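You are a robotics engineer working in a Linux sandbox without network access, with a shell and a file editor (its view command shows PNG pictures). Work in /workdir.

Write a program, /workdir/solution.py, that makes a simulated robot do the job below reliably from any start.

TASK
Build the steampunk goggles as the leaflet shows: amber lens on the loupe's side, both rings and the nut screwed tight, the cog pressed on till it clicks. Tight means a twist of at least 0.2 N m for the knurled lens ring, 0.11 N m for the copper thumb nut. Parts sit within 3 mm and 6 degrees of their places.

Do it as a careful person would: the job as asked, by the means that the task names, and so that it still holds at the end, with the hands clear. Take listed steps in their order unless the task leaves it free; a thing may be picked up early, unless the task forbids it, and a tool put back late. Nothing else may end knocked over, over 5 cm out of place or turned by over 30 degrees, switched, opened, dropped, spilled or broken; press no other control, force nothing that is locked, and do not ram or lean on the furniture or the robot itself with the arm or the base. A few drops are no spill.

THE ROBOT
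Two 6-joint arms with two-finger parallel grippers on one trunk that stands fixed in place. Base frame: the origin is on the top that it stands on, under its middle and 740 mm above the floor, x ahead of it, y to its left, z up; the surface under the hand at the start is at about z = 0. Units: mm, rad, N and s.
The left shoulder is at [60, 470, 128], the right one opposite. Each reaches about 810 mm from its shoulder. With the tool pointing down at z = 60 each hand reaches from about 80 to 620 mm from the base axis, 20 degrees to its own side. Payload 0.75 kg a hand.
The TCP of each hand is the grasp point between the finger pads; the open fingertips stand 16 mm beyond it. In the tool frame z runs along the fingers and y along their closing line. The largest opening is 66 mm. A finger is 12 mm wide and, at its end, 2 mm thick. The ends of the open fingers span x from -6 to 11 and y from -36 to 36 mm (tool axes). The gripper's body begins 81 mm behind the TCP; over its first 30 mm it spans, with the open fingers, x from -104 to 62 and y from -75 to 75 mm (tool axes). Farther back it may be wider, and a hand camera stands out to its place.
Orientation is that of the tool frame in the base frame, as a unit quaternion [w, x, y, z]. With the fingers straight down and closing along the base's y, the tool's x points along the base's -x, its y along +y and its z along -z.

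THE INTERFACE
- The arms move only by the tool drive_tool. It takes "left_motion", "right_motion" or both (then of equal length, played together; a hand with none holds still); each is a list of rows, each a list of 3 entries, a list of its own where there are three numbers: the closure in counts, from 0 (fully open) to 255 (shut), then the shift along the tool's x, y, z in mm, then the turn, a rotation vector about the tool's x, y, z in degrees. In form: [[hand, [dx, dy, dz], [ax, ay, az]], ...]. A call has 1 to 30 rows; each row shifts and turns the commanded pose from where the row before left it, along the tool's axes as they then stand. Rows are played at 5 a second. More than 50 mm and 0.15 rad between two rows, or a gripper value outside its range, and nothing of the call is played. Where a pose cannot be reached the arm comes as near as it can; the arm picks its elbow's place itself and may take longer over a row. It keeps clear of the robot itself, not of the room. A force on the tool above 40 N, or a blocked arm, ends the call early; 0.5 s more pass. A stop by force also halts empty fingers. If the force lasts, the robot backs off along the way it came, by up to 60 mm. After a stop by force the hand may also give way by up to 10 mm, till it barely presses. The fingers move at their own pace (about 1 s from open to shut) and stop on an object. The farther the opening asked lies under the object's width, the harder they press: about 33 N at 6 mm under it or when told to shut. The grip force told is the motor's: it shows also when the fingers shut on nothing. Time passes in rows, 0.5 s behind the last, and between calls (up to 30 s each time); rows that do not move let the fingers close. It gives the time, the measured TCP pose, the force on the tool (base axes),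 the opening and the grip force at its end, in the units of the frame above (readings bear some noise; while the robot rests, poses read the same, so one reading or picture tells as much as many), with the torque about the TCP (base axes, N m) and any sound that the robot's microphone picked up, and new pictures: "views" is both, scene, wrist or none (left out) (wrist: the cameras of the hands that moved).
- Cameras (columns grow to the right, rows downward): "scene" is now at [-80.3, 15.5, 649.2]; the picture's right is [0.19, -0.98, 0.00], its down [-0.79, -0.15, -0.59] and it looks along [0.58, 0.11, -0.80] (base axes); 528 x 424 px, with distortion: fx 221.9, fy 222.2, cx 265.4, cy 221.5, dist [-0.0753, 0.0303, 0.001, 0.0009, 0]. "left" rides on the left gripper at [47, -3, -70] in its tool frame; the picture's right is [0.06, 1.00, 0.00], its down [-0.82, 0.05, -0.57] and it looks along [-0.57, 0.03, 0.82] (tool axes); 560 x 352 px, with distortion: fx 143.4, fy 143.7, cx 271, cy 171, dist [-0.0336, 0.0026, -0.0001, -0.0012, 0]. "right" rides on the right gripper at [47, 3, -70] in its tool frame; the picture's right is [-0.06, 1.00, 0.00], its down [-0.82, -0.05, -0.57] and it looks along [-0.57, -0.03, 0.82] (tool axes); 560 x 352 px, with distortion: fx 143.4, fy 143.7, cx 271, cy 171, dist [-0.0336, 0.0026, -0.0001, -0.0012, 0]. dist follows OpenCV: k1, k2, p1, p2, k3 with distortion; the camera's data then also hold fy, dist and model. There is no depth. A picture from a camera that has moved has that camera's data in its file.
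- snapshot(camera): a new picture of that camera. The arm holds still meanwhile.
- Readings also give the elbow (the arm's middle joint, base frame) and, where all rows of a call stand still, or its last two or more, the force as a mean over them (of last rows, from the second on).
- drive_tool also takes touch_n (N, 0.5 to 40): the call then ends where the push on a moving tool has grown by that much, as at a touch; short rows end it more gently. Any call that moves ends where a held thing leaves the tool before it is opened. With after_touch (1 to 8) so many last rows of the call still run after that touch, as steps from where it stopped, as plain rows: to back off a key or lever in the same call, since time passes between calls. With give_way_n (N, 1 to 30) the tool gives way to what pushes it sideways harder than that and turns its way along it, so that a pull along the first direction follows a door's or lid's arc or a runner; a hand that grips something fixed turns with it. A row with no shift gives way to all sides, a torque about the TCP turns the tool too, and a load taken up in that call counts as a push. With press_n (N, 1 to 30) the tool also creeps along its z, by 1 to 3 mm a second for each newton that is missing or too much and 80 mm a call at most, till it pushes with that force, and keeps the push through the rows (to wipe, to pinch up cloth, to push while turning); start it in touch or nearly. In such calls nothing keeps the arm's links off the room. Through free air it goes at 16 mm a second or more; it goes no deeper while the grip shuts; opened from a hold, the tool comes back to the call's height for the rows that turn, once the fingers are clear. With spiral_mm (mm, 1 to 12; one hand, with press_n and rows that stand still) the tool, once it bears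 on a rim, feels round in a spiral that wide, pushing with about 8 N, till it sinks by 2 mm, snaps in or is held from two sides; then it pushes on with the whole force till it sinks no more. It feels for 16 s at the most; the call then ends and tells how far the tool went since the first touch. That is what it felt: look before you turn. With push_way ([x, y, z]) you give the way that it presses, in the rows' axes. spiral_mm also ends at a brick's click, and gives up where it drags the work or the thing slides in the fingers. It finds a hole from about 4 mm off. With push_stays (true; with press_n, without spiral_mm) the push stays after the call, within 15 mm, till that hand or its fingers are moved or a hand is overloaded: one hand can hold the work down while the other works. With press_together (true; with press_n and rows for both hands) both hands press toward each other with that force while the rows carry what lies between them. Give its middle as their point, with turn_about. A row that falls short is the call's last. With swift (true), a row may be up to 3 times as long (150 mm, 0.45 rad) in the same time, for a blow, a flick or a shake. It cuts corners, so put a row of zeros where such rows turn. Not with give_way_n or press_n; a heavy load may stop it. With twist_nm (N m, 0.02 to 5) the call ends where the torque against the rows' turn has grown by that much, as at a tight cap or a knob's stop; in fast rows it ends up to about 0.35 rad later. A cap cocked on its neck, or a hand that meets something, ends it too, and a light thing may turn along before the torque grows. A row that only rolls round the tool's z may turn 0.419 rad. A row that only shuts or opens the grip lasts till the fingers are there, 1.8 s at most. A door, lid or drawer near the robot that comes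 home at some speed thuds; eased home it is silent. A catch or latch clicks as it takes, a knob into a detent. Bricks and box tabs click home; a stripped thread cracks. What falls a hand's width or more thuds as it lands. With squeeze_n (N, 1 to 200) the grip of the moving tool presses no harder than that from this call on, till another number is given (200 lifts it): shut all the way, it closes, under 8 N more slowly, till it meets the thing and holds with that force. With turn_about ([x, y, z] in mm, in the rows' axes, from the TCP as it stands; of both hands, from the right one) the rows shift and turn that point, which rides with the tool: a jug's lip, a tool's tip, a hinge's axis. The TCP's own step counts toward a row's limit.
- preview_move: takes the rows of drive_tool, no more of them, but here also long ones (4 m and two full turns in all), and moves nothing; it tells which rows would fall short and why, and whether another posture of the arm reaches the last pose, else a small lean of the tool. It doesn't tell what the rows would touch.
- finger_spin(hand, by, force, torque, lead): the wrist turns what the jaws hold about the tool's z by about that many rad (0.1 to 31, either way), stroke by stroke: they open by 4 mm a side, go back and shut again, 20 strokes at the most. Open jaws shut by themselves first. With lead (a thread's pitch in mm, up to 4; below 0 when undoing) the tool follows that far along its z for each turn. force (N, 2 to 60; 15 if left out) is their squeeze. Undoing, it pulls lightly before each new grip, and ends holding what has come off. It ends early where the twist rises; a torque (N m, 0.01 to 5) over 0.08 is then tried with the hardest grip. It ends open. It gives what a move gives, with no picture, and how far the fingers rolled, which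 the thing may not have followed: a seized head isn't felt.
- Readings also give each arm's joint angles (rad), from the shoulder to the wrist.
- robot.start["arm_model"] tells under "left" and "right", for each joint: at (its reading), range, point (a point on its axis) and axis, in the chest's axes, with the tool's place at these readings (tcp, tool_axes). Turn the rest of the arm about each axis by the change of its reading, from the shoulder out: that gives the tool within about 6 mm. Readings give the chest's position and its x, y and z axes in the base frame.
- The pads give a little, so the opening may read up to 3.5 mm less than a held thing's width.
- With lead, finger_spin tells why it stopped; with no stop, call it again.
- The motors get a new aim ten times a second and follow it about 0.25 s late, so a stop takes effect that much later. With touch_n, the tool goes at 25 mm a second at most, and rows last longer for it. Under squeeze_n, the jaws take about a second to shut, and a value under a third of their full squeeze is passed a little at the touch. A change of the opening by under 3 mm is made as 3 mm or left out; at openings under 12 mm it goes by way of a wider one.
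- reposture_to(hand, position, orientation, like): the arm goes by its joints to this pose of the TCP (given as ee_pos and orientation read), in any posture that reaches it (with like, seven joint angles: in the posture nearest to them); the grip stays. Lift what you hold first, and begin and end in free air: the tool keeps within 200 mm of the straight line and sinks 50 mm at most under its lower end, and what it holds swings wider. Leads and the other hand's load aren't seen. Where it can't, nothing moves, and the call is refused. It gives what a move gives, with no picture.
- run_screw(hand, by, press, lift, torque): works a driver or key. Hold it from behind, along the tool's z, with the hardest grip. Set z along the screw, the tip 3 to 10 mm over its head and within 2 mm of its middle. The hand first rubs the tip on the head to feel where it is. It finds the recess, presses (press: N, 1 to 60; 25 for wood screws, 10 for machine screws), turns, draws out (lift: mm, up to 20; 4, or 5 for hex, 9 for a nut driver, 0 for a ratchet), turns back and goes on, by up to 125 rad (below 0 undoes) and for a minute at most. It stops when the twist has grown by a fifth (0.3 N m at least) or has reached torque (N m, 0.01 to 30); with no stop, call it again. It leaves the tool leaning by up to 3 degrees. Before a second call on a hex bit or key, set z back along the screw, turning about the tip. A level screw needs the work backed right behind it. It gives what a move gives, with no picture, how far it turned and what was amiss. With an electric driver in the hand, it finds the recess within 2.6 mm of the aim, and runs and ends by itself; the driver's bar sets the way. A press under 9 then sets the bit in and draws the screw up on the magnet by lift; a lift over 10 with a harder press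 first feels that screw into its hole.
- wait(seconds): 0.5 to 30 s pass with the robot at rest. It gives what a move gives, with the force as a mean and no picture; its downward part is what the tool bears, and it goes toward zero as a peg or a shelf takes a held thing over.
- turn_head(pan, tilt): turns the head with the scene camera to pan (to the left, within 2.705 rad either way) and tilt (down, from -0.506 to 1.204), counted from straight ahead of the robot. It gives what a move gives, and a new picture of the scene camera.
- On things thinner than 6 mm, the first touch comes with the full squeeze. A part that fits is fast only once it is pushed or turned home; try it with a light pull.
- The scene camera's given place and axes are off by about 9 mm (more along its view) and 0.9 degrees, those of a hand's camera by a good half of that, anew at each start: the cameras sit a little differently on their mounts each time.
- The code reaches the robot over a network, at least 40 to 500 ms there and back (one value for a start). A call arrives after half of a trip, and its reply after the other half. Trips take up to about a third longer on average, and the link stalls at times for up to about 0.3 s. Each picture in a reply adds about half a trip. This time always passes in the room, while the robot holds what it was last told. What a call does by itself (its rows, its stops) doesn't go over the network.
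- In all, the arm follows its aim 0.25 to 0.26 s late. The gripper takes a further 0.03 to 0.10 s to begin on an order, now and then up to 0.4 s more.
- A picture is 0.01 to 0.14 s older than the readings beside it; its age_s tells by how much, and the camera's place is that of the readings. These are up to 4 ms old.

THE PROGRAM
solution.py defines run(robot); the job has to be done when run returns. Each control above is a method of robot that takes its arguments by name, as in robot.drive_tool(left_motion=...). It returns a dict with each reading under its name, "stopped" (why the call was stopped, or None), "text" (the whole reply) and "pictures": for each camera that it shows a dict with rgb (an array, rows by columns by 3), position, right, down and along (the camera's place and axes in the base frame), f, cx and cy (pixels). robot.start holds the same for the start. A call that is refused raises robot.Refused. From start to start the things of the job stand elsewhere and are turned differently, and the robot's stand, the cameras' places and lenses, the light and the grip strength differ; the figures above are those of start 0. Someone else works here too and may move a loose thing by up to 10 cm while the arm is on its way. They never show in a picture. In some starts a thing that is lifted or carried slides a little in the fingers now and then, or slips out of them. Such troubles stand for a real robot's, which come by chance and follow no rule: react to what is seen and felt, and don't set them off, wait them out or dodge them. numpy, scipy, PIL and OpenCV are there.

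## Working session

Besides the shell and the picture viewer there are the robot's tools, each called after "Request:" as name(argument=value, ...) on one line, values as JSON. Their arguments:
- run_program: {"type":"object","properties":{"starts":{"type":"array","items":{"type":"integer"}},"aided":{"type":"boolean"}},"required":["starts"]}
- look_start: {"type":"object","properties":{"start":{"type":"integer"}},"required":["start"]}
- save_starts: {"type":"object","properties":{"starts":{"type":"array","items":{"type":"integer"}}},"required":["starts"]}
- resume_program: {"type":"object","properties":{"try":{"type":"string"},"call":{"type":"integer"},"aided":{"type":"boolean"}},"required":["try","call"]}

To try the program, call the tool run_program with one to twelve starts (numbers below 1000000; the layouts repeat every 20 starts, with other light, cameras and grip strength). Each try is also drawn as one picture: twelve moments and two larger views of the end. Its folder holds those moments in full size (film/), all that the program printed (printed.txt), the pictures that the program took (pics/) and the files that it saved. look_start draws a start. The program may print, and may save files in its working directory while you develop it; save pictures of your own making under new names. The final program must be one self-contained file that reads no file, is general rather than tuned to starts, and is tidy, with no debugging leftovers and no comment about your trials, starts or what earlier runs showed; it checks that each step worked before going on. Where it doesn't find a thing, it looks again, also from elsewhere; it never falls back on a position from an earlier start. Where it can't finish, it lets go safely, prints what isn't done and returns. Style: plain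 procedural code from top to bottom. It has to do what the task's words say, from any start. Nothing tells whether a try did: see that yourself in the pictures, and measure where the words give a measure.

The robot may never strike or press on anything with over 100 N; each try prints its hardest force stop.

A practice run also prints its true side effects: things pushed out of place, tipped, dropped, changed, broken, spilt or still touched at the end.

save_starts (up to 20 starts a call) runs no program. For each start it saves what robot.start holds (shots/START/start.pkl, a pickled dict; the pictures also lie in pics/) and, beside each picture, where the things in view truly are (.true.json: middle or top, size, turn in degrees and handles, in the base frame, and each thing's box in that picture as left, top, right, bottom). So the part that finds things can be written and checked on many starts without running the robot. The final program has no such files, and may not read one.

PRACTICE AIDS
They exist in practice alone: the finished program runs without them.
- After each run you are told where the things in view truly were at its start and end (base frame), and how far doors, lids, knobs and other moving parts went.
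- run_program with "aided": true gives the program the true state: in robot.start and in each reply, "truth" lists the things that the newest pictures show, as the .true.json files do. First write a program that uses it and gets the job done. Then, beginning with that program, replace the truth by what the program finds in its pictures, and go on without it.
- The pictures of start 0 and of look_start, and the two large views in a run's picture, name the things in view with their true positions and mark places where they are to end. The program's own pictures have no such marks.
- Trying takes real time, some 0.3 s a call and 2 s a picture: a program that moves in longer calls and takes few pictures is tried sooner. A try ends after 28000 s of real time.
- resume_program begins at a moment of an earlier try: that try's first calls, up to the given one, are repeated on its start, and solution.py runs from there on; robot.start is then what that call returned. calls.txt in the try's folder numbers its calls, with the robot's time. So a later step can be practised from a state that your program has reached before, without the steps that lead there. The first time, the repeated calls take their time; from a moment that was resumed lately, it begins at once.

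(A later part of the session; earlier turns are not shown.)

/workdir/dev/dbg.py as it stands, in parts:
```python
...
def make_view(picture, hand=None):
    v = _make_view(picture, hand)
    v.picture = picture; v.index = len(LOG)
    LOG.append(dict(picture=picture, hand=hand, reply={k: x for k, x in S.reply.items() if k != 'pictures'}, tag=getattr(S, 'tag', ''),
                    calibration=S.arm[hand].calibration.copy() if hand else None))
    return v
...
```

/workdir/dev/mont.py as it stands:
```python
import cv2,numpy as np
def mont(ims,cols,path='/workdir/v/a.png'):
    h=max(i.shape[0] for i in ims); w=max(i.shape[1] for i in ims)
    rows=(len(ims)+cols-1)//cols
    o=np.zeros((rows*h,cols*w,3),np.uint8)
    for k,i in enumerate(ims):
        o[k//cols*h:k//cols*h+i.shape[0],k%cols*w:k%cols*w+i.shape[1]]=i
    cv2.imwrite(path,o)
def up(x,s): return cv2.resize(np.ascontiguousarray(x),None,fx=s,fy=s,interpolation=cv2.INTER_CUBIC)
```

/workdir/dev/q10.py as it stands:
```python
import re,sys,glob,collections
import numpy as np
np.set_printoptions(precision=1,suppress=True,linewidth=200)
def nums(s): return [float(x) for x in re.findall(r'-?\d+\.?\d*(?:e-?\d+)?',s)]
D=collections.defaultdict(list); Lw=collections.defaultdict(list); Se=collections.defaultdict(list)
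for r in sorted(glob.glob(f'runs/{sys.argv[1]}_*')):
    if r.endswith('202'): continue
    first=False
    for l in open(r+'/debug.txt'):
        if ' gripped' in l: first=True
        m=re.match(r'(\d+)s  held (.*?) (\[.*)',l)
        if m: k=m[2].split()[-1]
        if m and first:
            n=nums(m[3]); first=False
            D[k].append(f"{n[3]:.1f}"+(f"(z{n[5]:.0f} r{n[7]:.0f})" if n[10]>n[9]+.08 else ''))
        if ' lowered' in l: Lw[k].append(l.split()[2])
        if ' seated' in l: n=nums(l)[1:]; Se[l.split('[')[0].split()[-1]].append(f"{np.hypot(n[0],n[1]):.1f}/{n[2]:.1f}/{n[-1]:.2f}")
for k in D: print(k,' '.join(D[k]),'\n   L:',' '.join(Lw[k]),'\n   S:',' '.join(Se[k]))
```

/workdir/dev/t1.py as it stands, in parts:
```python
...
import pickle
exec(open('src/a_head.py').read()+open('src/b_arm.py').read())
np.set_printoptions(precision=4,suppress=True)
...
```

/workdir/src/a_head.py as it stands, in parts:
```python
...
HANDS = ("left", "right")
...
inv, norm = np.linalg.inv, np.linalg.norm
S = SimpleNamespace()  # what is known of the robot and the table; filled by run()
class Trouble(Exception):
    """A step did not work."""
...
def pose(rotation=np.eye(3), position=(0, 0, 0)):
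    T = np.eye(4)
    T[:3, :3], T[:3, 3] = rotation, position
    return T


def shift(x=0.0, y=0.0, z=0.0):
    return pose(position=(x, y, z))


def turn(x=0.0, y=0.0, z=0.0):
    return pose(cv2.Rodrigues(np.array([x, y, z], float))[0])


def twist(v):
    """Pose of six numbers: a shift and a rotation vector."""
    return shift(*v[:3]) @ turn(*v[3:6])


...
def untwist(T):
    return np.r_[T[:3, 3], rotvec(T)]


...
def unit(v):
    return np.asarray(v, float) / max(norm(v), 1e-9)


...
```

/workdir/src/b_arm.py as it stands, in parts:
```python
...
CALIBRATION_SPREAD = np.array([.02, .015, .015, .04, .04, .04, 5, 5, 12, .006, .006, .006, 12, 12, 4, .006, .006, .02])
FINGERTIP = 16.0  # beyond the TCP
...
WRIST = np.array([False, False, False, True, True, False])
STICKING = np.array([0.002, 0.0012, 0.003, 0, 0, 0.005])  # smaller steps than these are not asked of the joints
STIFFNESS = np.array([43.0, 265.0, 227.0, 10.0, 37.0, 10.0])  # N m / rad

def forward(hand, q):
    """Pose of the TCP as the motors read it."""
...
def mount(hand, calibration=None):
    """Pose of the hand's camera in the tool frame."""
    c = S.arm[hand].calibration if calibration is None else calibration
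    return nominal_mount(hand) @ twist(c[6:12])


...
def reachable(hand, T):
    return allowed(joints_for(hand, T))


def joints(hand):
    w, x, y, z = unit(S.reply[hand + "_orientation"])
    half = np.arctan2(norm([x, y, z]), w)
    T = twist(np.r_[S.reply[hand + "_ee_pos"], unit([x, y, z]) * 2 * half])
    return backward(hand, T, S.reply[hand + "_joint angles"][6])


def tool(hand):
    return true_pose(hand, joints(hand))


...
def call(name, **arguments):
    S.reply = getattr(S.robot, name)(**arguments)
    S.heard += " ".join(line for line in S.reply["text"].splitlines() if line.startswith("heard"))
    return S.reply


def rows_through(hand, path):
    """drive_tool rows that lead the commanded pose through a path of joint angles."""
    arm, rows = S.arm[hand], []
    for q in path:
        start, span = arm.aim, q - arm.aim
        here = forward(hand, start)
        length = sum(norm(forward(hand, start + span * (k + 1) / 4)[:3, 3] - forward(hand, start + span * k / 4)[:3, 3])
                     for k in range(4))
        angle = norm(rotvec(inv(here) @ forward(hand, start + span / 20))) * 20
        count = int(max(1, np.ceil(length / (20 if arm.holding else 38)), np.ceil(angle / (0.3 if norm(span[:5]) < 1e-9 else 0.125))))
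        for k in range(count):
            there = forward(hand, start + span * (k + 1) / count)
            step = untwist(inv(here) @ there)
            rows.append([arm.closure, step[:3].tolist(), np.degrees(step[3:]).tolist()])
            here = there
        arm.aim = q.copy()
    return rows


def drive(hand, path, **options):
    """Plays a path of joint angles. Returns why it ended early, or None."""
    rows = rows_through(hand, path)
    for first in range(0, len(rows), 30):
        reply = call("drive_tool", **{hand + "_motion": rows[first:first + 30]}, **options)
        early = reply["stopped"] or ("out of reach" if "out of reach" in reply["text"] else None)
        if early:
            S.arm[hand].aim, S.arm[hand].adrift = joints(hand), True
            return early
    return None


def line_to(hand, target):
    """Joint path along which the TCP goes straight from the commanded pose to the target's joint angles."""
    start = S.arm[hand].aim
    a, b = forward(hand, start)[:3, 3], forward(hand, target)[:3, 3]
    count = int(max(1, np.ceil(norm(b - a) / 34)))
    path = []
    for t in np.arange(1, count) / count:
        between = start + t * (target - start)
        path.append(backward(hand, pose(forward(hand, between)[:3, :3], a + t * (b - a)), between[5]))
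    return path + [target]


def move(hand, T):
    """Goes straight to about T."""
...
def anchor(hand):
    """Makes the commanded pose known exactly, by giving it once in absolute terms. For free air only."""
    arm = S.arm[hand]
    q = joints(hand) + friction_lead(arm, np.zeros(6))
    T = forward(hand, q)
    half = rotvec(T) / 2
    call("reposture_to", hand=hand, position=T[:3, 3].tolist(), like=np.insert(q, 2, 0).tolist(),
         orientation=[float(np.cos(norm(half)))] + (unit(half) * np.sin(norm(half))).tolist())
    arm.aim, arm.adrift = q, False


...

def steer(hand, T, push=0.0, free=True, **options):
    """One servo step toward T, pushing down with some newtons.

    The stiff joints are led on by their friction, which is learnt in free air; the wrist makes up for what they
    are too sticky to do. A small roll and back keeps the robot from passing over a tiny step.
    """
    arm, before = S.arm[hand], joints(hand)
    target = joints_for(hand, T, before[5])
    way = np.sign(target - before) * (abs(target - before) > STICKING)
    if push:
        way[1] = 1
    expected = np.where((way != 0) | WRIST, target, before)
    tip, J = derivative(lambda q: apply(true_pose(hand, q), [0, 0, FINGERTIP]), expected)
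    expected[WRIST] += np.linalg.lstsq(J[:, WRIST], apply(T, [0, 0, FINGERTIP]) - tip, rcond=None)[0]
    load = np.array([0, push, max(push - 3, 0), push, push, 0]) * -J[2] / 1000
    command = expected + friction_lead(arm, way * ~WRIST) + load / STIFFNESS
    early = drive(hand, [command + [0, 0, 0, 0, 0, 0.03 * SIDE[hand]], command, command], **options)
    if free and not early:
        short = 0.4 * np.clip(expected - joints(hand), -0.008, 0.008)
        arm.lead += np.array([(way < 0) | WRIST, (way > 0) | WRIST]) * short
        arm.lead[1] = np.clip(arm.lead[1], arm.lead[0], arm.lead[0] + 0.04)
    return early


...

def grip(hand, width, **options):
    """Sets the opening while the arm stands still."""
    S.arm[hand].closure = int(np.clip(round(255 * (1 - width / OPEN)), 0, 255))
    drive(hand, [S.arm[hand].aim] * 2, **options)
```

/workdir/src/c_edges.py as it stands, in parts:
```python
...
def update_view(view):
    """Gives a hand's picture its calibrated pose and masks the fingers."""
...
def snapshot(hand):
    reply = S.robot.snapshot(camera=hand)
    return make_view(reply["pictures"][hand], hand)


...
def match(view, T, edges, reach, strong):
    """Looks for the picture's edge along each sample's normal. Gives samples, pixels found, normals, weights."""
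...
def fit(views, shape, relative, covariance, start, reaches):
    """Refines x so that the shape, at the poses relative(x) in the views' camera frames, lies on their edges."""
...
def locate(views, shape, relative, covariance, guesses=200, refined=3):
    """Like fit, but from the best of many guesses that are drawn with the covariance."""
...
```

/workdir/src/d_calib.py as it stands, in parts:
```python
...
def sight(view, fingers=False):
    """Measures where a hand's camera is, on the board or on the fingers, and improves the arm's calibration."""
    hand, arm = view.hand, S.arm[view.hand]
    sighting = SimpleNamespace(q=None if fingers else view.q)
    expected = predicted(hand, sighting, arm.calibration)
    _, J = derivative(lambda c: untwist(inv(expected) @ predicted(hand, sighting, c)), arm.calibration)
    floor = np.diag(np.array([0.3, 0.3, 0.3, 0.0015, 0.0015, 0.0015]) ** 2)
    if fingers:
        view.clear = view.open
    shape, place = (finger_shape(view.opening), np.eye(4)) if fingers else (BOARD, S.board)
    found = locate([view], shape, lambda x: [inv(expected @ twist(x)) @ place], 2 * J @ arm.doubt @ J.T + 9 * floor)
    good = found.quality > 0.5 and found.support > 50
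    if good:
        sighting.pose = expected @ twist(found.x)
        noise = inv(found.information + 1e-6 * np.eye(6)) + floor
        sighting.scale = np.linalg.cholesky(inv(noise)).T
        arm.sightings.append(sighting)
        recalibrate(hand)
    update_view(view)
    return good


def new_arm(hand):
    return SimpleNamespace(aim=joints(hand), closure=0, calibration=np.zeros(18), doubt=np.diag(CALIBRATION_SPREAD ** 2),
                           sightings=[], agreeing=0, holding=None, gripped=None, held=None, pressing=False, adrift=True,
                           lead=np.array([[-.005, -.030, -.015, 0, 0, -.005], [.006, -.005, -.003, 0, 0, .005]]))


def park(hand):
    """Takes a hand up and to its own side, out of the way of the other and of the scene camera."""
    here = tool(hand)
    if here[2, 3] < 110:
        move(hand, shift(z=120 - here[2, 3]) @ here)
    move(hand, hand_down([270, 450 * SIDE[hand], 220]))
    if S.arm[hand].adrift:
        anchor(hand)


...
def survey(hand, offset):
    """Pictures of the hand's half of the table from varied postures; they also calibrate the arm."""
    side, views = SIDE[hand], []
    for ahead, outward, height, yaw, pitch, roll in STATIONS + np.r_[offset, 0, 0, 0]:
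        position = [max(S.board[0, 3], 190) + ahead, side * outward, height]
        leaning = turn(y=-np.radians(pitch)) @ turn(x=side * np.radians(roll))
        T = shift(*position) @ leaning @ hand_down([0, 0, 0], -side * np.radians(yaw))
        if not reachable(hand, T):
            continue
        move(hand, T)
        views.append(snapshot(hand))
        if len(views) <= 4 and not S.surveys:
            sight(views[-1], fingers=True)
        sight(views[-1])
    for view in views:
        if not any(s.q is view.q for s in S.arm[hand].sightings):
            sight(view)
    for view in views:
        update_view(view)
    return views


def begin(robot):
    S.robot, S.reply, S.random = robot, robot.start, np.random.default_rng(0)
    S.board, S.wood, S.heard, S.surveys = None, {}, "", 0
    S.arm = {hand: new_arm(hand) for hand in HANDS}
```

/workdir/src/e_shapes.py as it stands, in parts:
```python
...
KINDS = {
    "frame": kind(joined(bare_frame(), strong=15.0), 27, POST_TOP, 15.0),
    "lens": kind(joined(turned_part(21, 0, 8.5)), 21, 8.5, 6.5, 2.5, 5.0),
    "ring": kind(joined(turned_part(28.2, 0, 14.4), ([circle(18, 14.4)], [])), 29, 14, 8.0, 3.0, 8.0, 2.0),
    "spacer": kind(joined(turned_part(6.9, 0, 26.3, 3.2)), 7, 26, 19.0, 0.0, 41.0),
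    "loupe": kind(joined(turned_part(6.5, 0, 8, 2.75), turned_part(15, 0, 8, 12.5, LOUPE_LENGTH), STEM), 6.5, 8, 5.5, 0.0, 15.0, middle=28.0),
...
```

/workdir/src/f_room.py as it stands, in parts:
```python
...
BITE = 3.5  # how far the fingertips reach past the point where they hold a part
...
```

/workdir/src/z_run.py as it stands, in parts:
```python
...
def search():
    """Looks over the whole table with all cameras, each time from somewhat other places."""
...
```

View /workdir/v/a.png

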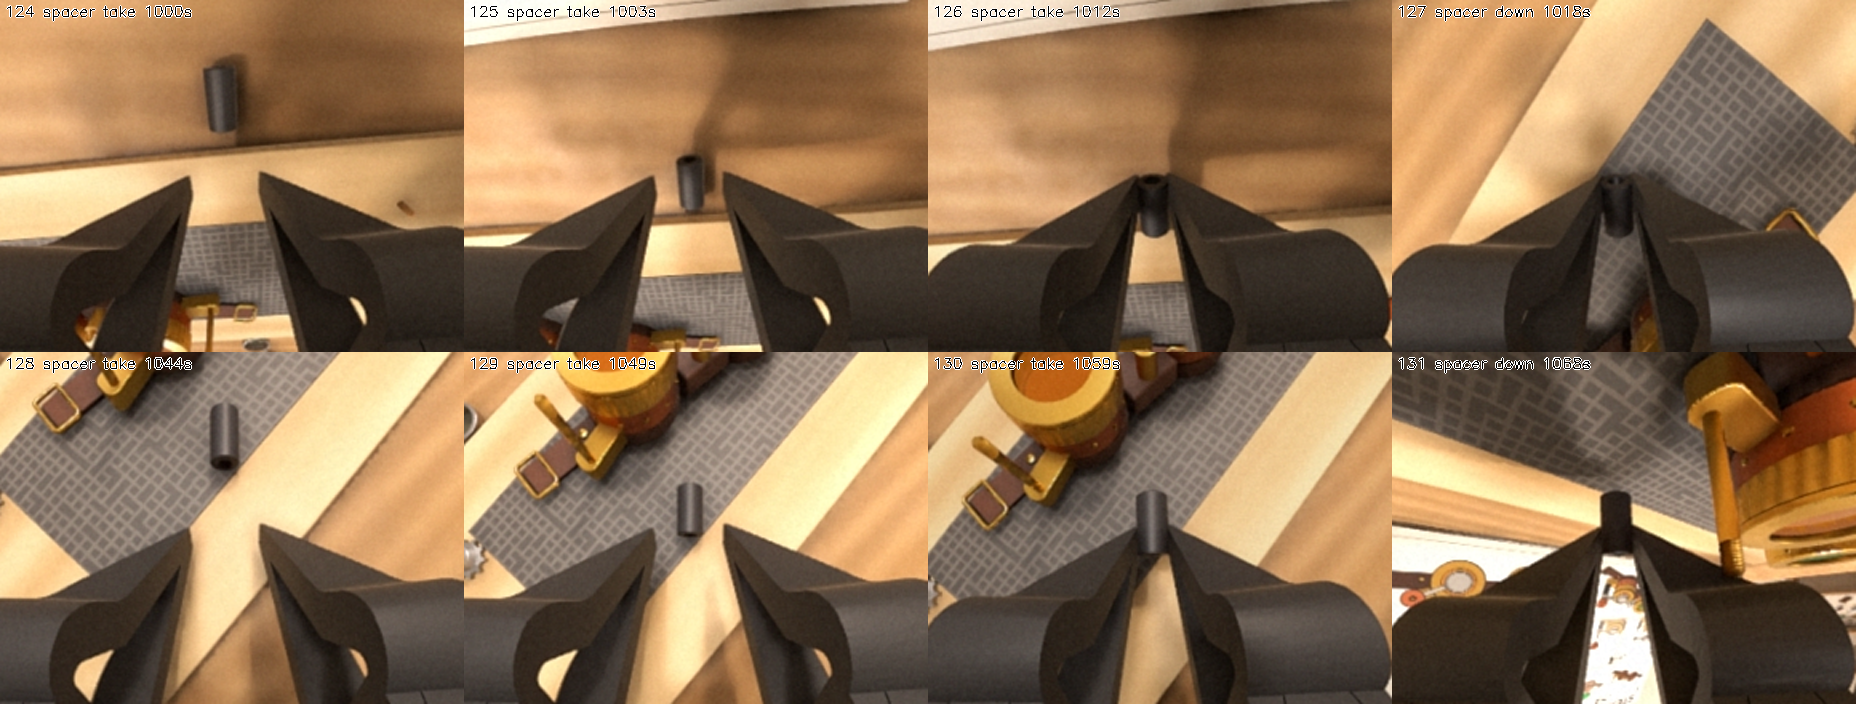

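```bash
cd /workdir && grep -E " held (frame|loupe)|PLAN (frame|loupe)| loupe -?[0-9]|seated loupe" runs/024_*/debug.txt | sed 's/runs.024_start//; s/.debug.txt:/ /' | cut -c1-150 | head -120
```

```text
200 80s PLAN frame left 4.3 [254.  28.  10.] 0.0
200 113s  held frame [-37.31   0.37  26.86] [-0.05  0.01 -0.02  0.21 -0.12 -0.62] [0.52 0.54]
200 118s  held frame [-36.97   0.44  26.66] [ 0.34  0.15 -0.1   0.14 -0.31 -0.48] [0.48 0.5 ]
201 71s PLAN frame right 4.9 [254. -20.  10.] 0.0
201 102s  held frame [-39.23  -0.06  26.39] [-0.7   0.24 -0.05  0.26 -1.67  0.35] [0.33 0.33]
201 107s  held frame [-38.97  -0.03  26.47] [-0.5   0.02 -0.16 -0.17 -1.39  0.15] [0.35 0.36]
201 708s PLAN loupe right 0.7 seat 0.0
201 722s  held loupe [ 3.21  0.23 18.08] [ 0.5   0.23 -0.01 -0.13 -0.2   1.13] [0.57 0.58]
201 728s  held loupe [ 3.34  0.17 18.03] [ 0.53  0.17 -0.04 -0.11  0.82  0.66] [0.53 0.51]
201 731s  held loupe [ 3.38  0.08 18.05] [ 0.63  0.05 -0.03 -0.44  0.25  0.97] [0.58 0.59]
201 758s  seated loupe [-0.26  0.64 -0.72 -1.8   5.21  1.75] 0.63
201 1101s  loupe 1.9 [ 0.25 -0.17 -0.5   0.06  0.39  2.12] 0.36
203 77s PLAN frame left 5.5 [293.  28.  10.] 0.0
203 113s  held frame [-37.3    0.02  26.35] [ 0.54 -0.18 -0.17 -0.38 -0.72 -1.01] [0.42 0.43]
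203 118s  held frame [-38.38   0.1   26.77] [-0.64 -0.02 -0.05 -0.08 -0.3  -1.02] [0.42 0.43]
203 683s PLAN loupe right 1.9 seat 0.2
203 702s  held loupe [ 0.93  0.02 19.14] [-0.47  0.02 -0.02  0.07 -1.21 -0.4 ] [0.54 0.54]
203 709s  held loupe [ 0.7   0.04 19.14] [-0.7   0.04 -0.02  0.03 -1.18  0.02] [0.67 0.67]
203 714s  held loupe [ 0.68  0.17 19.13] [-0.72  0.16 -0.03 -0.02 -1.15  0.45] [0.67 0.68]
203 743s  seated loupe [ 0.02 -0.06 -0.11 -1.06  5.29 -3.26] 0.6
203 1056s  loupe -4.4 [-0.21 -0.32 -0.1   0.04 -0.07 -3.96] 0.47
203 1089s  loupe -3.7 [-0.07 -0.36 -0.29  0.1   0.05 -3.22] 0.51
203 1117s  loupe -2.8 [-0.2  -0.4  -0.02  0.08 -0.03 -2.29] 0.49
203 1145s  loupe -3.3 [ 0.19  0.73 -0.51 -0.05  0.02 -4.19] 0.53
205 666s PLAN loupe right 0.6 seat 0.0
205 683s  held loupe [ 1.63  0.03 17.96] [ 0.24  0.03  0.    0.01  0.08 -0.57] [0.66 0.66]
205 688s  held loupe [ 1.71  0.02 17.96] [ 0.29  0.02  0.   -0.03  0.35 -0.77] [0.67 0.68]
205 692s  held loupe [ 1.97 -0.14 17.96] [ 0.58 -0.11  0.   -0.01  0.09  2.67] [0.38 0.42]
205 719s  seated loupe [ 0.36  0.05  1.01 -1.4  -2.83 -2.32] 0.61
205 987s  loupe -2.4 [ 0.11  0.11 -0.55  0.07  0.22 -2.58] 0.49
205 1009s  loupe -2.0 [ 0.26  0.01 -0.55  0.02  0.25 -2.02] 0.44
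205 1035s  loupe -1.9 [ 0.27 -0.25 -0.58  0.02  0.3  -1.57] 0.49
207 82s PLAN frame right 4.9 [241.  28.  10.] 0.0
207 129s  held frame [-38.7    0.19  27.3 ] [-0.6   0.08  0.16  0.42 -0.67 -0.05] [0.42 0.43]
207 139s  held frame [-37.48   0.3   29.22] [-0.19  0.22  0.04  0.21  2.29  0.06] [0.51 0.51]
207 731s PLAN loupe right 0.6 seat 0.01
207 760s  held loupe [ 2.26 -0.13 18.73] [-0.26 -0.18 -0.01 -0.04 -0.45  3.54] [0.67 0.67]
207 766s  held loupe [ 2.35 -0.04 18.73] [-0.15 -0.08 -0.01 -0.01 -0.67  3.5 ] [0.66 0.67]
207 770s  held loupe [ 2.74  0.01 18.72] [ 0.24 -0.03 -0.01 -0.01 -0.66  3.34] [0.55 0.6 ]
207 812s  seated loupe [ 0.35  0.26  1.   -0.84 -2.66 -1.44] 0.5
207 1154s  loupe -4.4 [ 0.11 -0.02  0.07  0.13  0.02 -4.4 ] 0.47
207 1181s  loupe -3.8 [ 0.22  0.68  0.15  0.05  0.16 -4.58] 0.39
207 1210s  loupe -3.5 [-0.02  0.42  0.26  0.13  0.05 -4.01] 0.42
207 1233s  loupe -3.1 [ 0.09  0.25  0.06  0.16  0.16 -3.44] 0.41
207 1347s PLAN frame right 4.2 [241.  28.  10.] 0.0
207 1380s  held frame [-37.68   0.42  29.39] [-0.44  0.34 -0.28 -0.2   3.29  0.37] [0.53 0.54]
207 1384s  held frame [-35.89   0.5   31.51] [ 0.19  0.52 -0.6  -0.58  6.9   0.7 ] [0.28 0.54]
209 222s PLAN frame right 4.9 [228.  -4.   9.] 0.0
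209 240s  held frame [43.33 -0.48 27.2 ] [ 0.47  0.04 -0.02  0.08  1.56 -0.75] [0.28 0.25]
209 245s  held frame [42.9   0.04 25.45] [ 0.52  0.07 -3.05  0.21 -0.25 -0.02] [0.33 0.41]
213 131s PLAN frame right 5.1 [228.  28.   9.] 0.0
213 147s  held frame [-39.53   0.39  27.16] [-1.4   0.08 -0.08  0.25 -1.25 -0.32] [0.41 0.43]
213 151s  held frame [-39.44   0.35  27.06] [-1.28  0.09 -0.09  0.35 -1.37 -0.29] [0.43 0.47]
213 724s PLAN loupe right 2.5 seat 0.2
213 739s  held loupe [-0.47  0.36 19.45] [-1.34  0.35 -0.03 -0.01 -0.82 -1.33] [0.68 0.68]
213 746s  held loupe [ 0.03  0.3  19.53] [-1.12  0.28  0.01  0.05  1.45 -2.61] [0.47 0.53]
213 749s  held loupe [ 0.51  0.24 19.54] [-0.69  0.2   0.02  0.11  1.85 -4.55] [0.54 0.51]
213 769s  seated loupe [-0.24  0.18 -0.4   0.72  4.75 -0.65] 0.61
213 1074s  loupe -4.4 [ 0.09 -0.31 -0.28  0.18  0.16 -4.06] 0.54
213 1100s  loupe -3.6 [-0.06  0.41  0.03  0.12 -0.02 -4.13] 0.53
213 1120s  loupe -3.1 [-0.04  0.46  0.09  0.18  0.06 -3.67] 0.51
213 1142s  loupe -2.7 [-0.16  0.12  0.21  0.11 -0.09 -2.85] 0.5
213 1238s PLAN frame left 4.7 [228.  28.   9.] 0.0
213 1264s  held frame [-37.41  -0.13  29.57] [ 0.31 -0.19 -0.12  0.46  3.13 -0.24] [0.39 0.43]
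213 1267s  held frame [-34.56  -0.1   30.55] [ 1.96 -0.   -1.68  0.9   6.85 -0.23] [0.22 0.44]
216 74s PLAN frame right 4.6 [241.  28.  10.] 0.0
216 110s  held frame [-37.75   0.    26.89] [ 0.33  0.3  -0.01 -0.3  -0.15 -0.1 ] [0.5 0.5]
216 118s  held frame [-37.88  -0.11  26.85] [ 0.24  0.15  0.05 -0.3  -0.31 -0.15] [0.51 0.51]
216 614s PLAN loupe right 0.6 seat 0.0
216 631s  held loupe [ 2.77  0.02 16.98] [ 0.54 -0.01 -1.35  0.02  0.49  7.02] [0.51 0.69]
216 637s  held loupe [ 3.03  0.05 16.97] [ 0.27  0.03 -0.   -0.02  0.03  0.07] [0.72 0.71]
216 642s  held loupe [ 3.27  0.11 16.97] [ 0.51  0.09 -0.    0.01 -0.13  0.08] [0.7  0.71]
216 667s  seated loupe [-0.65 -0.08  0.04  0.25  3.77  0.25] 0.61
219 65s PLAN frame left 4.5 [241.  12.  10.] 0.0
219 103s  held frame [-38.52   0.78  27.54] [-1.21  0.1  -0.01  0.09 -0.25 -1.33] [0.47 0.46]
219 108s  held frame [-38.17   0.75  27.45] [-0.87  0.07 -0.13  0.1  -0.2  -1.34] [0.42 0.42]
219 665s PLAN loupe right 6.1 seat 0.6
219 682s  held loupe [-3.58  0.17 19.92] [-0.78  0.27 -0.02 -0.19 -1.27  0.76] [0.57 0.56]
219 691s  held loupe [-3.6   0.01 19.97] [-0.87  0.09 -0.03 -0.07 -0.69  0.21] [0.58 0.59]
219 694s  held loupe [-3.79  0.03 20.  ] [-1.1   0.13 -0.02 -0.03 -0.43  0.39] [0.61 0.61]
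219 718s  seated loupe [-0.12  0.24 -0.54 -0.15  4.42 -1.5 ] 0.73
219 987s  loupe -3.4 [-0.19 -0.05 -0.16 -0.02  0.07 -3.28] 0.51
219 1006s  loupe -3.3 [-0.11  0.57 -0.13  0.08  0.04 -3.93] 0.43
219 1022s  loupe -2.7 [ 0.28  0.22 -0.67 -0.03  0.28 -3.03] 0.44
219 1040s  loupe -2.5 [ 0.14  0.32 -0.48  0.04  0.22 -2.92] 0.48
```

```bash
cd /workdir && cat > dev/r3.py <<'EOF'
exec(open('/workdir/dev/load.py').read())
import re,collections
def nums(s): return [float(x) for x in re.findall(r'-?\d+\.?\d*(?:e-?\d+)?',s)]
R=collections.defaultdict(list); W=collections.defaultdict(list)
pads=shift(2,0,FINGERTIP-BITE); SL=(0,1.5,3,4.5,6,7.5)
for run in sorted(glob.glob('runs/024_*')):
    d=pickle.load(open(f'{run}/log.pkl','rb'))
    for k,v in d['state'].items(): setattr(S,k,v)
    clocks=np.array([e['reply']['clock'] for e in d['log']]); first=False; gripped=None; w=None
    for l in open(run+'/debug.txt'):
        if ' gripped' in l: first=True; w=float(re.search(r' w(\S+)',l)[1])
        m=re.match(r'(\d+)s  held (.*?) (\[.*)',l)
        if not m: continue
        kind_=m[2].split()[-1]; n=nums(m[3]); e=d['log'][int(abs(clocks-float(m[1])).argmin())]; hand=e['hand']
        if hand is None: continue
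        S.reply=e['reply']; S.arm[hand].calibration=e['calibration']; v=make_view(e['picture'],hand)
        if first:
            W[kind_].append(w); first=False; gripped=None
            if kind_ in('frame','loupe') or n[10]>n[9]+.08: continue
            found=locate([v],KINDS[kind_].shape,lambda x:[inv(mount(hand))@pose(v.tool[:3,:3].T,n[:3])@twist(x)],np.diag(np.square([.1,.1,.1,.03,.03,.01])),20,1)
            if found.quality<n[9]-.12: continue
            gripped=pose(v.tool[:3,:3].T,np.array(n[:3])-[n[3]/2,0,0])@turn(*found.x[3:])
        if gripped is None: continue
        down=unit(-v.tool[2,:3]*[1,0,1]); cam=inv(mount(hand))
        q=np.array([fit([v],KINDS[kind_].shape,lambda x:[cam@shift(*down*s)@pads@twist(x)@inv(pads)@gripped],np.diag(np.square([.5,.3,.4,.01,.01,.03])),np.zeros(6),(2,1.5,1.5)).quality for s in SL])
        R[kind_].append((q[0]/q[2:].max(),run[-3:],m[1],q))
for k in R:
    print(k,len(R[k]),'median ratio',np.median([r[0] for r in R[k]]).round(2))
    for r in sorted(R[k],key=lambda r:r[0])[:6]: print('   ',round(r[0],2),*r[1:])
for k in W: print(k,sorted(W[k]))
EOF
python3 dev/r3.py
```

```text
lens 47 median ratio 1.46
    1.09 200 223 [0.55 0.5  0.32 0.4  0.43 0.5 ]
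    1.21 201 214 [0.64 0.35 0.3  0.48 0.52 0.51]
    1.22 200 217 [0.6  0.64 0.49 0.25 0.31 0.35]
    1.25 201 211 [0.61 0.4  0.47 0.49 0.48 0.46]
    1.28 219 290 [0.6  0.48 0.47 0.43 0.4  0.35]
    1.29 203 166 [0.63 0.45 0.29 0.35 0.44 0.49]
ring 20 median ratio 1.53
    1.06 216 296 [0.5  0.41 0.47 0.46 0.35 0.14]
    1.18 216 302 [0.5  0.38 0.42 0.4  0.28 0.25]
    1.22 216 258 [0.41 0.41 0.34 0.3  0.25 0.24]
    1.29 216 251 [0.57 0.57 0.44 0.42 0.38 0.27]
    1.3 216 305 [0.52 0.56 0.4  0.26 0.28 0.27]
    1.37 205 298 [0.52 0.54 0.38 0.33 0.3  0.23]
nut 15 median ratio 1.65
    1.18 207 838 [0.8  0.8  0.68 0.03 0.2  0.26]
    1.21 213 787 [0.66 0.62 0.55 0.45 0.02 0.08]
    1.39 213 793 [0.51 0.5  0.37 0.16 0.09 0.09]
    1.41 207 832 [0.76 0.74 0.54 0.02 0.15 0.19]
    1.44 213 796 [0.48 0.33 0.33 0.27 0.14 0.13]
    1.51 205 732 [0.78 0.69 0.52 0.04 0.12 0.19]
cog 15 median ratio 1.06
    0.13 201 1761 [0.06 0.4  0.43 0.43 0.39 0.12]
    0.5 213 1317 [0.16 0.21 0.29 0.32 0.19 0.15]
    0.59 213 1308 [0.21 0.2  0.36 0.35 0.16 0.19]
    0.79 213 1333 [0.21 0.21 0.25 0.27 0.07 0.2 ]
    0.87 213 1304 [0.23 0.19 0.24 0.26 0.15 0.1 ]
    1.01 207 659 [0.37 0.25 0.17 0.35 0.37 0.34]
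spacer 18 median ratio 1.38
    1.09 213 685 [0.7  0.7  0.64 0.18 0.27 0.28]
    1.09 219 622 [0.56 0.59 0.51 0.24 0.23 0.22]
    1.09 219 629 [0.6  0.59 0.55 0.28 0.28 0.23]
    1.11 203 650 [0.65 0.61 0.59 0.22 0.26 0.25]
    1.18 219 626 [0.78 0.74 0.66 0.29 0.31 0.28]
    1.22 213 680 [0.73 0.68 0.6  0.15 0.26 0.27]
frame [52.2, 52.2, 52.3, 52.3, 52.3, 52.4, 53.2, 53.3, 53.4, 54.1]
lens [40.2, 40.2, 40.2, 40.2, 40.2, 40.2, 40.3, 40.3, 40.3, 40.3, 40.3, 40.3, 40.3, 40.4, 40.5, 40.5, 40.5, 40.5, 40.5, 40.5, 40.6, 40.6, 40.6, 40.7, 40.7, 40.7]
ring [55.6, 55.7, 55.8, 55.8, 55.8, 55.8, 56.0, 56.0, 56.0, 56.1, 56.2, 56.2, 56.3, 56.5, 56.5, 56.6, 56.6]
spacer [12.1, 12.2, 12.2, 12.3, 12.7, 12.7, 12.8, 12.8, 13.1]
loupe [12.4, 12.5, 12.6, 12.7, 12.7, 12.9, 13.3]
nut [20.4, 20.4, 20.6, 20.6, 20.7, 20.8, 20.9, 20.9, 22.6]
cog [12.5, 12.7, 12.7, 12.7, 12.7, 12.8, 12.9, 12.9, 13.0, 13.1]
```

```bash
cd /workdir && sed -e "s/glob.glob('runs\/024_\*')/glob.glob('runs\/024_*203')/" -e 's/\[.1,.1,.1,.03,.03,.01\])),20,1)/[.1,.1,.1,.3,.3,.01])),300,3)/' dev/r3.py > dev/r3b.py && python3 dev/r3b.py | head -8; grep -n -i "turn\|twist\|tight" runs/024_start219/printed.txt | head -5; ls runs/024_start219
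```

```text
lens 6 median ratio 1.42
    0.5 203 215 [0.33 0.4  0.65 0.66 0.45 0.35]
    0.57 203 222 [0.34 0.4  0.6  0.6  0.34 0.37]
    1.29 203 166 [0.63 0.44 0.29 0.35 0.44 0.49]
    1.55 203 208 [0.79 0.75 0.51 0.44 0.4  0.39]
    1.59 203 150 [0.65 0.62 0.41 0.19 0.24 0.26]
    1.92 203 158 [0.62 0.53 0.26 0.27 0.31 0.32]
ring 6 median ratio 1.73
calls.txt
debug.txt
film
film.png
log.pkl
pics
printed.txt
solution.py
```

```bash
cd /workdir && python3 dev/q10.py 024; python3 - <<'EOF'
import pickle,glob,numpy as np
np.set_printoptions(precision=1,suppress=True,linewidth=200)
for r in sorted(glob.glob('/workdir/runs/024_*')):
    d=pickle.load(open(r+'/log.pkl','rb'))
    print(r[-3:],*[f"{h[0]} {1000*a.lead[0]} {1000*a.lead[1]}" for h,a in d['state']['arm'].items()])
EOF
grep -h " hover" runs/024_*/debug.txt | awk '{print}' | tr -d '[]' | awk '{d=sqrt($3*$3+$4*$4); printf "%.1f/%.1f ", d,$5}' | fold -w 200
```

```text
frame -0.1 -0.7 0.5 -0.6 -0.4 0.5 -1.4 0.3 0.3 -1.2 
   L:  
   S: 
lens -0.4 -0.4 1.2 0.2 -1.3 -0.6 -1.1 0.1 -1.4 -1.1 -0.9 0.2 0.4 0.1 0.1 0.4 -0.3 -1.2 -0.7 0.1(z3 r-12) -0.4 
   L: -1.9 1.6 -1.5 0.7 0.2 -2.2 -1.6 -1.1 1.0 -1.6 -2.3 -0.1 1.0 -1.0 -0.4 -1.6 0.8 
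   S: 0.1/0.1/0.91 1.3/-1.7/0.67 0.7/0.3/0.69 1.1/-1.4/0.89 1.7/-1.3/0.56 1.5/-0.7/0.79 0.3/-1.5/0.90 0.9/0.6/0.68 0.2/-0.2/0.84 2.8/-1.4/0.58 1.3/1.0/0.65 0.4/-0.9/0.65 0.5/-1.0/0.75 0.1/-0.7/0.82 0.3/-1.1/0.83 0.7/-0.4/0.66
ring -1.1 -0.7 -0.1(z-3 r1) -0.3 -1.0 -0.3 0.0 -0.1 -1.0 -1.4 -0.3 -0.7 -0.3(z-2 r1) -0.1 -0.3 0.0 0.3 
   L: -1.0 -0.9 1.3 -0.7 1.2 -0.2 0.4 0.1 0.1 -0.5 2.0 0.1 0.5 -0.4 -0.3 1.4 
   S: 1.0/1.8/0.65 0.3/0.9/0.61 0.5/0.9/0.60 0.2/0.3/0.72 0.6/1.7/0.56 0.2/0.7/0.64 0.5/0.2/0.60 0.2/0.4/0.53 0.7/1.0/0.59 0.2/0.7/0.63 0.4/0.7/0.69 0.2/0.2/0.60 0.4/1.0/0.62 0.1/0.2/0.93 0.3/0.1/0.63 0.1/0.2/0.67 0.7/1.2/0.61 0.1/0.4/0.60 0.4/0.6/0.60 0.7/0.8/0.66 0.9/1.9/0.61 0.4/0.7/0.73 0.6/-0.7/0.71 0.2/0.0/0.59 0.9/-0.2/0.57 0.4/0.9/0.57 0.5/0.9/0.60 0.2/0.1/0.66 0.2/0.2/0.78 0.2/1.0/0.54 0.6/1.0/0.61 0.3/-0.1/0.61
spacer -0.6(z3 r-26) -0.6(z4 r8) -1.5(z3 r1) 0.2 -0.4 -2.8 -0.3 -0.6 -0.4 
   L: 38.0 38.2 38.0 37.8 -1.2 -0.5 0.0 -2.1 -0.4 -0.8 -0.7 
   S: 0.9/-0.3/0.58 0.5/0.2/0.61 0.5/-0.4/0.60 2.6/0.5/0.33 0.0/-0.1/0.57 0.4/-0.1/0.63 2.6/-0.1/0.52
loupe 0.5 -0.5 0.2 -0.3 -1.3 0.5(z-1 r0) -0.8 
   L: -0.9 0.4 0.2 -0.9 -1.2 1.0 -0.6 
   S: 0.7/-0.7/0.63 0.1/-0.1/0.60 0.4/1.0/0.61 0.4/1.0/0.50 0.3/-0.4/0.61 0.7/0.0/0.61 0.3/-0.5/0.73
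nut 0.4 -0.8 -0.3 -0.8 -0.9 0.2 -1.3 -2.9(z-4 r-20) -0.1 
   L: -0.8 0.6 -0.8 0.6 -0.9 1.5 1.5 
   S: 0.7/0.8/0.46 0.2/1.2/0.48 0.6/1.0/0.58 0.5/0.8/0.52 0.4/1.0/0.53 0.8/0.7/0.57 0.1/1.0/0.63 0.8/-0.1/0.56 0.8/0.9/0.68
cog 3.8(z5 r1) 4.2(z4 r0) 4.0 -0.2(z0 r-16) -0.7(z-0 r7) -0.6 -1.1 -5.1(z-3 r-3) -2.9 -1.2 
   L: -1.4 -1.5 -1.2 -1.4 -1.1 -0.0 2.8 -1.2 -2.0 
   S: 0.4/0.2/0.40 0.1/-0.2/0.39 0.7/0.5/0.60 0.5/-0.4/0.54 0.8/-0.3/0.43 1.0/0.1/0.44
200 l [ -7.8 -30.6 -14.3  -3.   -0.4  -3.2] [ 4.5 -3.7 -0.5 -3.  -0.4 -3.2] r [ -6.  -26.8 -21.7   7.1   4.3   1.3] [ 3.4  2.   3.5  7.1  4.3 13.2]
201 l [ -5.8 -37.6 -13.2   8.4  -1.8  -6.3] [  2.4 -10.3   4.7   8.4  -1.8  -4.4] r [ -9.1 -30.8 -14.5   0.4   0.5   1. ] [ 3.5 -8.1 -1.3  0.4  0.5  3.2]
202 l [ 11.  -27.6 -63.4 -16.6   3.4  17.5] [ 24.7 -10.3 -23.4 -16.6   3.4  45.9] r [ -5. -30. -15.   0.   0.  -5.] [ 6. -5. -3.  0.  0.  5.]
203 l [-10.1 -30.1 -16.    4.8  -0.1  -8.4] [ 5.6 -9.6 -0.2  4.8 -0.1 -6.4] r [ -9.  -32.6 -25.5  -0.4   7.8  -1.9] [  5.4  -8.  -11.9  -0.4   7.8   3.8]
205 l [ -6.  -30.4 -22.3  -0.3   2.4  -3.6] [ 5.3 -5.7 -3.2 -0.3  2.4 -1.5] r [ -8.  -33.4 -21.6   1.7   6.1  -7.4] [  5.4 -10.4  -1.9   1.7   6.1   1.8]
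207 l [ -5.7 -28.8 -20.4   9.    0.7 -10.2] [ 5.4 -1.8 -2.   9.   0.7 -7.5] r [ -4.1 -33.4 -18.8  -1.3  -2.5  -3.1] [ 5.1 -4.  -6.8 -1.3 -2.5 -0.5]
209 l [ -8.2 -20.  -17.1  -0.    1.8 -10.9] [ 2.1 -0.3 -6.2 -0.   1.8 -3.6] r [ -5.8 -38.4 -15.   -1.2  -2.   -1.8] [ 4.7 -9.2 -3.2 -1.2 -2.   8.2]
213 l [ -5.8 -27.7 -20.4  -0.9   1.8  -6.2] [ 5.6 -3.4 -4.4 -0.9  1.8 -1.1] r [ -5.7 -23.6 -21.3  11.7  -4.1 -11.6] [ 2.3  1.1 -4.5 11.7 -4.1 -1.6]
216 l [ -6.2 -33.7 -17.9   3.4   0.6  -8.2] [ 6.6 -3.2  0.5  3.4  0.6 -3. ] r [-10.2 -36.  -26.8  -2.3   2.7   6.5] [  1.8 -13.4  -7.4  -2.3   2.7  23.6]
219 l [ -8.1 -33.7 -14.8  -3.3   2.5  -5.2] [ 4.  -9.6 -0.7 -3.3  2.5 -4.5] r [ -8.3 -40.1  -7.8  -0.   -0.4  -1.3] [  2.9 -12.    7.4  -0.   -0.4  -0.3]
0.5/0.3 2.3/2.8 4.2/3.9 0.3/-0.6 0.2/0.3 0.2/0.2 0.5/0.6 0.4/0.2 0.3/-0.3 0.3/-0.7 0.4/0.1 0.5/-0.4 0.2/0.3 0.6/0.9 0.3/-0.5 0.6/0.7 0.6/-0.5 0.4/-0.2 0.6/0.6 0.5/0.3 0.2/0.7 0.4/0.2 0.5/0.2 0.5/0.6 0
.6/0.3 0.2/0.7 0.0/-0.5 0.3/0.1 0.1/0.8 0.5/-0.2 0.6/0.5 0.2/0.0 0.5/-0.6 0.3/0.5 0.6/0.1 0.6/0.8 0.5/0.6 0.1/-0.5 0.4/0.1 0.4/-1.0 0.5/-0.7 0.4/-0.1 0.4/-1.0 0.6/0.4 0.5/0.5 0.2/-1.0 2.6/-4.5 5.5/-4.
9 1.0/-15.8 0.5/0.9 0.6/-0.4 0.6/0.6 0.0/-0.3 0.6/0.2 0.2/0.8 0.3/-0.3 0.6/-0.3 0.3/-0.1 0.3/0.5 0.3/0.5 0.4/0.4 0.3/0.4 0.5/0.5 0.3/0.8 0.6/0.2 0.3/-0.1 0.5/0.1 0.5/0.8 0.3/-0.5 0.5/0.4 0.6/-0.2 0.1/
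-0.8 0.6/-0.5 0.5/0.1 0.4/0.8 0.5/-0.2 0.1/0.5 0.6/0.5 0.4/0.5 0.6/0.2 0.5/0.2 0.4/-1.0 0.5/-0.7 0.2/-1.0 0.5/0.2 0.4/0.3 0.3/-0.2 0.4/0.7 0.3/-0.1 0.2/-0.6 0.3/-0.4 0.5/0.4 0.6/-0.1 0.1/0.1 0.5/0.8 0
.5/-0.3 0.5/-0.1 
```

```bash
cd /workdir && cp -r src src_024 && python3 - <<'EOF'
import re
def sub(path, old, new, count=1):
    s=open(path).read()
    assert s.count(old)>=1, (path, old[:60])
    assert count!=1 or s.count(old)==1, (path, 'multiple', old[:60])
    open(path,'w').write(s.replace(old,new))
B='src/b_arm.py'
s=open(B).read()
a=s.index('def rows_through'); b=s.index('def line_to')
s=s[:a]+'''def rows_through(hand, path):
    """drive_tool rows that lead the commanded pose through a path of joint angles."""
    arm, rows = S.arm[hand], []
    for start, end in zip([arm.aim] + path, path):
        span = end - start
        longest = 20 if arm.holding else 38, 0.3 if norm(span[:5]) < 1e-9 else 0.125
        count, excess = 1, max(abs(span).max() / 0.3, 1.0)
        while excess >= 1:
            count = int(np.ceil(count * excess))
            poses = [forward(hand, start + span * k / count) for k in range(count + 1)]
            steps = np.array([untwist(inv(a) @ b) for a, b in zip(poses, poses[1:])])
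            excess = (norm(steps.reshape(-1, 2, 3), axis=2) / longest).max() - 1e-6
        rows += [[arm.closure, step[:3].tolist(), np.degrees(step[3:]).tolist()] for step in steps]
    return rows


def drive(hand, path):
    """Plays a path of joint angles. Returns why it ended early, or None."""
    arm, rows = S.arm[hand], rows_through(hand, path)
    for first in range(0, len(rows), 30):
        reply = call("drive_tool", **{hand + "_motion": rows[first:first + 30]})
        if reply["stopped"]:
            arm.aim, arm.adrift = joints(hand), True
            return reply["stopped"]
        if "out of reach" in reply["text"]:
            anchor(hand)
            return "out of reach"
    arm.aim = path[-1]
    return None


'''+s[b:]
open(B,'w').write(s)
sub(B,'''STIFFNESS =''','''# How far the command first has to lie beyond each joint to move it down or up against its friction and load.
FRICTION = np.array([[-.006, -.031, -.017, 0, 0, -.005], [.005, -.006, -.003, 0, 0, .002]])
STIFFNESS =''')
sub(B,'''        arm.lead += np.array([(way < 0) | WRIST, (way > 0) | WRIST]) * short
        arm.lead[1] = np.clip(arm.lead[1], arm.lead[0], arm.lead[0] + 0.04)
''','''        arm.lead = FRICTION + np.clip(arm.lead - FRICTION + [(way < 0) | WRIST, (way > 0) | WRIST] * short, -0.016, 0.016)
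        arm.lead[1] = np.maximum(arm.lead[1], arm.lead[0])
''')
sub(B,'def steer(hand, T, push=0.0, free=True, **options):','def steer(hand, T, push=0.0, free=True):')
sub(B,', command, command], **options)',', command, command])')
sub(B,'def grip(hand, width, **options):','def grip(hand, width):')
sub(B,'[S.arm[hand].aim] * 2, **options)','[S.arm[hand].aim] * 2)')
sub(B,'by giving it once in absolute terms. For free air only."""','by giving it once in absolute terms."""')

D='src/d_calib.py'
s=open(D).read()
a=s.index('def new_arm'); b=s.index('def park')
s=s[:a]+'''def calibrate(hand, views):
    """Calibrates an arm afresh, taking the pictures of a survey in other orders till most of them agree."""
    arm, order, before = S.arm[hand], list(views), S.arm[hand].calibration
    for _ in range(12):
        arm.calibration, arm.doubt, arm.sightings, arm.agreeing = np.zeros(18), np.diag(CALIBRATION_SPREAD ** 2), [], 0
        for view in views[:4]:
            sight(view, fingers=True)
        for view in [view for view in order if not sight(view)]:
            sight(view)
        say(' calibration', hand, arm.agreeing, len(views), arm.calibration[12:15])  # DEBUG
        if arm.agreeing >= 0.7 * len(views):
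            return
        S.random.shuffle(order)
    arm.calibration = before
    raise Trouble(f"the {hand} hand's camera does not make out the board")


def new_arm(hand):
    return SimpleNamespace(aim=joints(hand), closure=0, calibration=np.zeros(18), lead=FRICTION, holding=None,
                           gripped=None, held=None, pressing=False, adrift=True)


'''+s[b:]
a=s.index('        if not reachable(hand, T):\n            continue'); b=s.index('def begin')
s=s[:a]+'''        if reachable(hand, T):
            move(hand, T)
            views.append(snapshot(hand))
    calibrate(hand, views)
    for view in views:
        update_view(view)
    return views


'''+s[b:]
open(D,'w').write(s)
sub(D,'''    if fingers:
        view.clear = view.open
''','''    update_view(view)
    if fingers:
        view.clear = view.open
''')
EOF
cat > dev/r1.py <<'EOF'
# replays every survey's calibration from scratch
exec(open('/workdir/dev/load.py').read())
for path in sorted(glob.glob(sys.argv[1])):
    d=pickle.load(open(path+'/log.pkl','rb'))
    for k,v in d['state'].items(): setattr(S,k,v)
    out=[]
    def say(_,h,a,n,f): out.append(f"{h[0]}{a}/{n}")
    L=d['log']
    for i in [i for i,e in enumerate(L) if e['hand'] is None]:
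      for hand in HANDS:
        es=[]
        for e in L[i+1:]:
            if e['hand'] is None or e['tag']: break
            if e['hand']==hand: es.append(e)
        if len(es)<5: continue
        S.reply=es[0]['reply']; S.arm[hand]=new_arm(hand); views=[]
        for e in es:
            S.reply=e['reply']; views.append(make_view(e['picture'],hand))
        try: calibrate(hand,views)
        except Trouble: out.append('FAIL')
        out.append(str(S.arm[hand].calibration[12:14].round().astype(int).tolist()).replace(' ',''))
      out.append('|')
    print(path[5:],' '.join(out),flush=True)
EOF
python3 dev/r1.py 'runs/02[234]_*'
```

```text
022_start100 l9/9 [-10,5] r9/9 [-4,4] |
022_start101 l9/9 [8,8] r9/9 [10,6] |
022_start103 l9/9 [5,-1] r9/9 [1,-1] |
022_start104 l9/9 [8,5] r9/9 [4,3] |
022_start105 l9/9 [-6,3] r9/9 [0,4] |
022_start106 l8/9 [20,7] r9/9 [19,3] |
022_start107 l9/9 [5,-6] r9/9 [0,-6] |
022_start108 l9/9 [17,1] r9/9 [7,-3] |
022_start109 l9/9 [4,-11] r9/9 [1,-17] |
022_start110 l9/9 [4,6] r9/9 [0,5] |
023_start102 l9/9 [-3,9] r9/9 [-2,10] |
023_start111 l9/9 [10,-4] r9/9 [-1,-3] |
023_start112 l9/9 [5,-1] r9/9 [5,0] |
023_start113 l9/9 [-10,8] r9/9 [-2,10] |
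023_start114 l9/9 [-5,7] r9/9 [0,6] |
023_start115 l9/9 [-8,8] r9/9 [-4,8] |
023_start116 l9/9 [2,-1] r9/9 [-9,-1] |
023_start117 l9/9 [-4,-2] r9/9 [-4,-1] |
023_start118 l9/9 [7,0] r9/9 [6,-3] |
023_start119 l9/9 [5,10] r9/9 [10,11] |
024_start200 l10/10 [8,-4] r10/10 [9,-8] | l10/10 [12,9] r10/10 [11,5] | l10/10 [11,9] r10/10 [11,5] | l10/10 [11,9] r10/10 [11,6] |
024_start201 l9/10 [-1,-8] r10/10 [3,-11] | l10/10 [-3,-9] r10/10 [2,-11] | l10/10 [-3,-9] r10/10 [2,-12] | l10/10 [-3,-9] r10/10 [2,-12] | l10/10 [-2,-10] r10/10 [2,-12] | l10/10 [-2,-10] r10/10 [2,-12] |
024_start202 l10/10 [-6,2] r10/10 [-11,2] | l10/10 [-7,2] r10/10 [-11,2] | l10/10 [-7,3] r10/10 [-11,3] | l10/10 [-7,2] r10/10 [-11,3] | l10/10 [-7,3] r10/10 [-11,3] | l10/10 [-7,3] r10/10 [-11,3] | l10/10 [-7,4] r10/10 [-11,3] | l10/10 [-7,3] r10/10 [-12,3] | l10/10 [-7,4] r10/10 [-11,4] | l10/10 [-7,3] r10/10 [-11,3] | l10/10 [-7,4] r10/10 [-12,3] |
024_start203 l10/10 [0,2] r9/10 [1,2] | l10/10 [0,-1] r9/10 [0,0] |
024_start205 l10/10 [4,10] r10/10 [10,9] | l10/10 [4,10] r10/10 [10,9] | l10/10 [1,8] r10/10 [9,7] |
024_start207 l10/10 [-5,-1] r10/10 [-5,0] | l10/10 [-5,-1] r10/10 [-5,1] |
024_start209 l10/10 [10,13] r10/10 [6,8] | l9/10 [10,13] r10/10 [6,8] | l10/10 [10,13] r10/10 [6,8] | l7/10 [10,13] r10/10 [6,8] | l9/10 [10,13] r10/10 [6,8] | l8/10 [10,13] r10/10 [6,8] | l10/10 [10,13] r10/10 [6,8] | l8/10 [10,13] r10/10 [6,8] | l8/10 [9,13] r10/10 [6,8] | l8/10 [10,13] r10/10 [6,8] | l10/10 [10,13] r10/10 [6,8] |
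024_start213 l8/10 [-4,-6] r10/10 [-2,-7] | l8/10 [-4,-5] r10/10 [-2,-7] | l5/10 l9/10 [-4,-7] r10/10 [-2,-8] |
024_start216 l10/10 [7,12] r10/10 [-2,10] | l10/10 [6,12] r10/10 [-2,10] | l10/10 [6,12] r10/10 [-2,10] | l10/10 [6,12] r10/10 [-2,10] | l10/10 [6,12] r10/10 [-2,10] | l10/10 [6,12] r10/10 [-2,10] | l10/10 [6,12] r10/10 [-2,10] | l10/10 [6,12] r10/10 [-2,10] | l10/10 [6,12] r10/10 [-2,10] | l10/10 [6,12] r10/10 [-2,10] | l10/10 [6,11] r10/10 [-2,10] |
024_start219 l10/10 [-3,8] r10/10 [4,8] | l10/10 [-4,8] r10/10 [4,8] | l10/10 [-5,7] r10/10 [3,7] |
```

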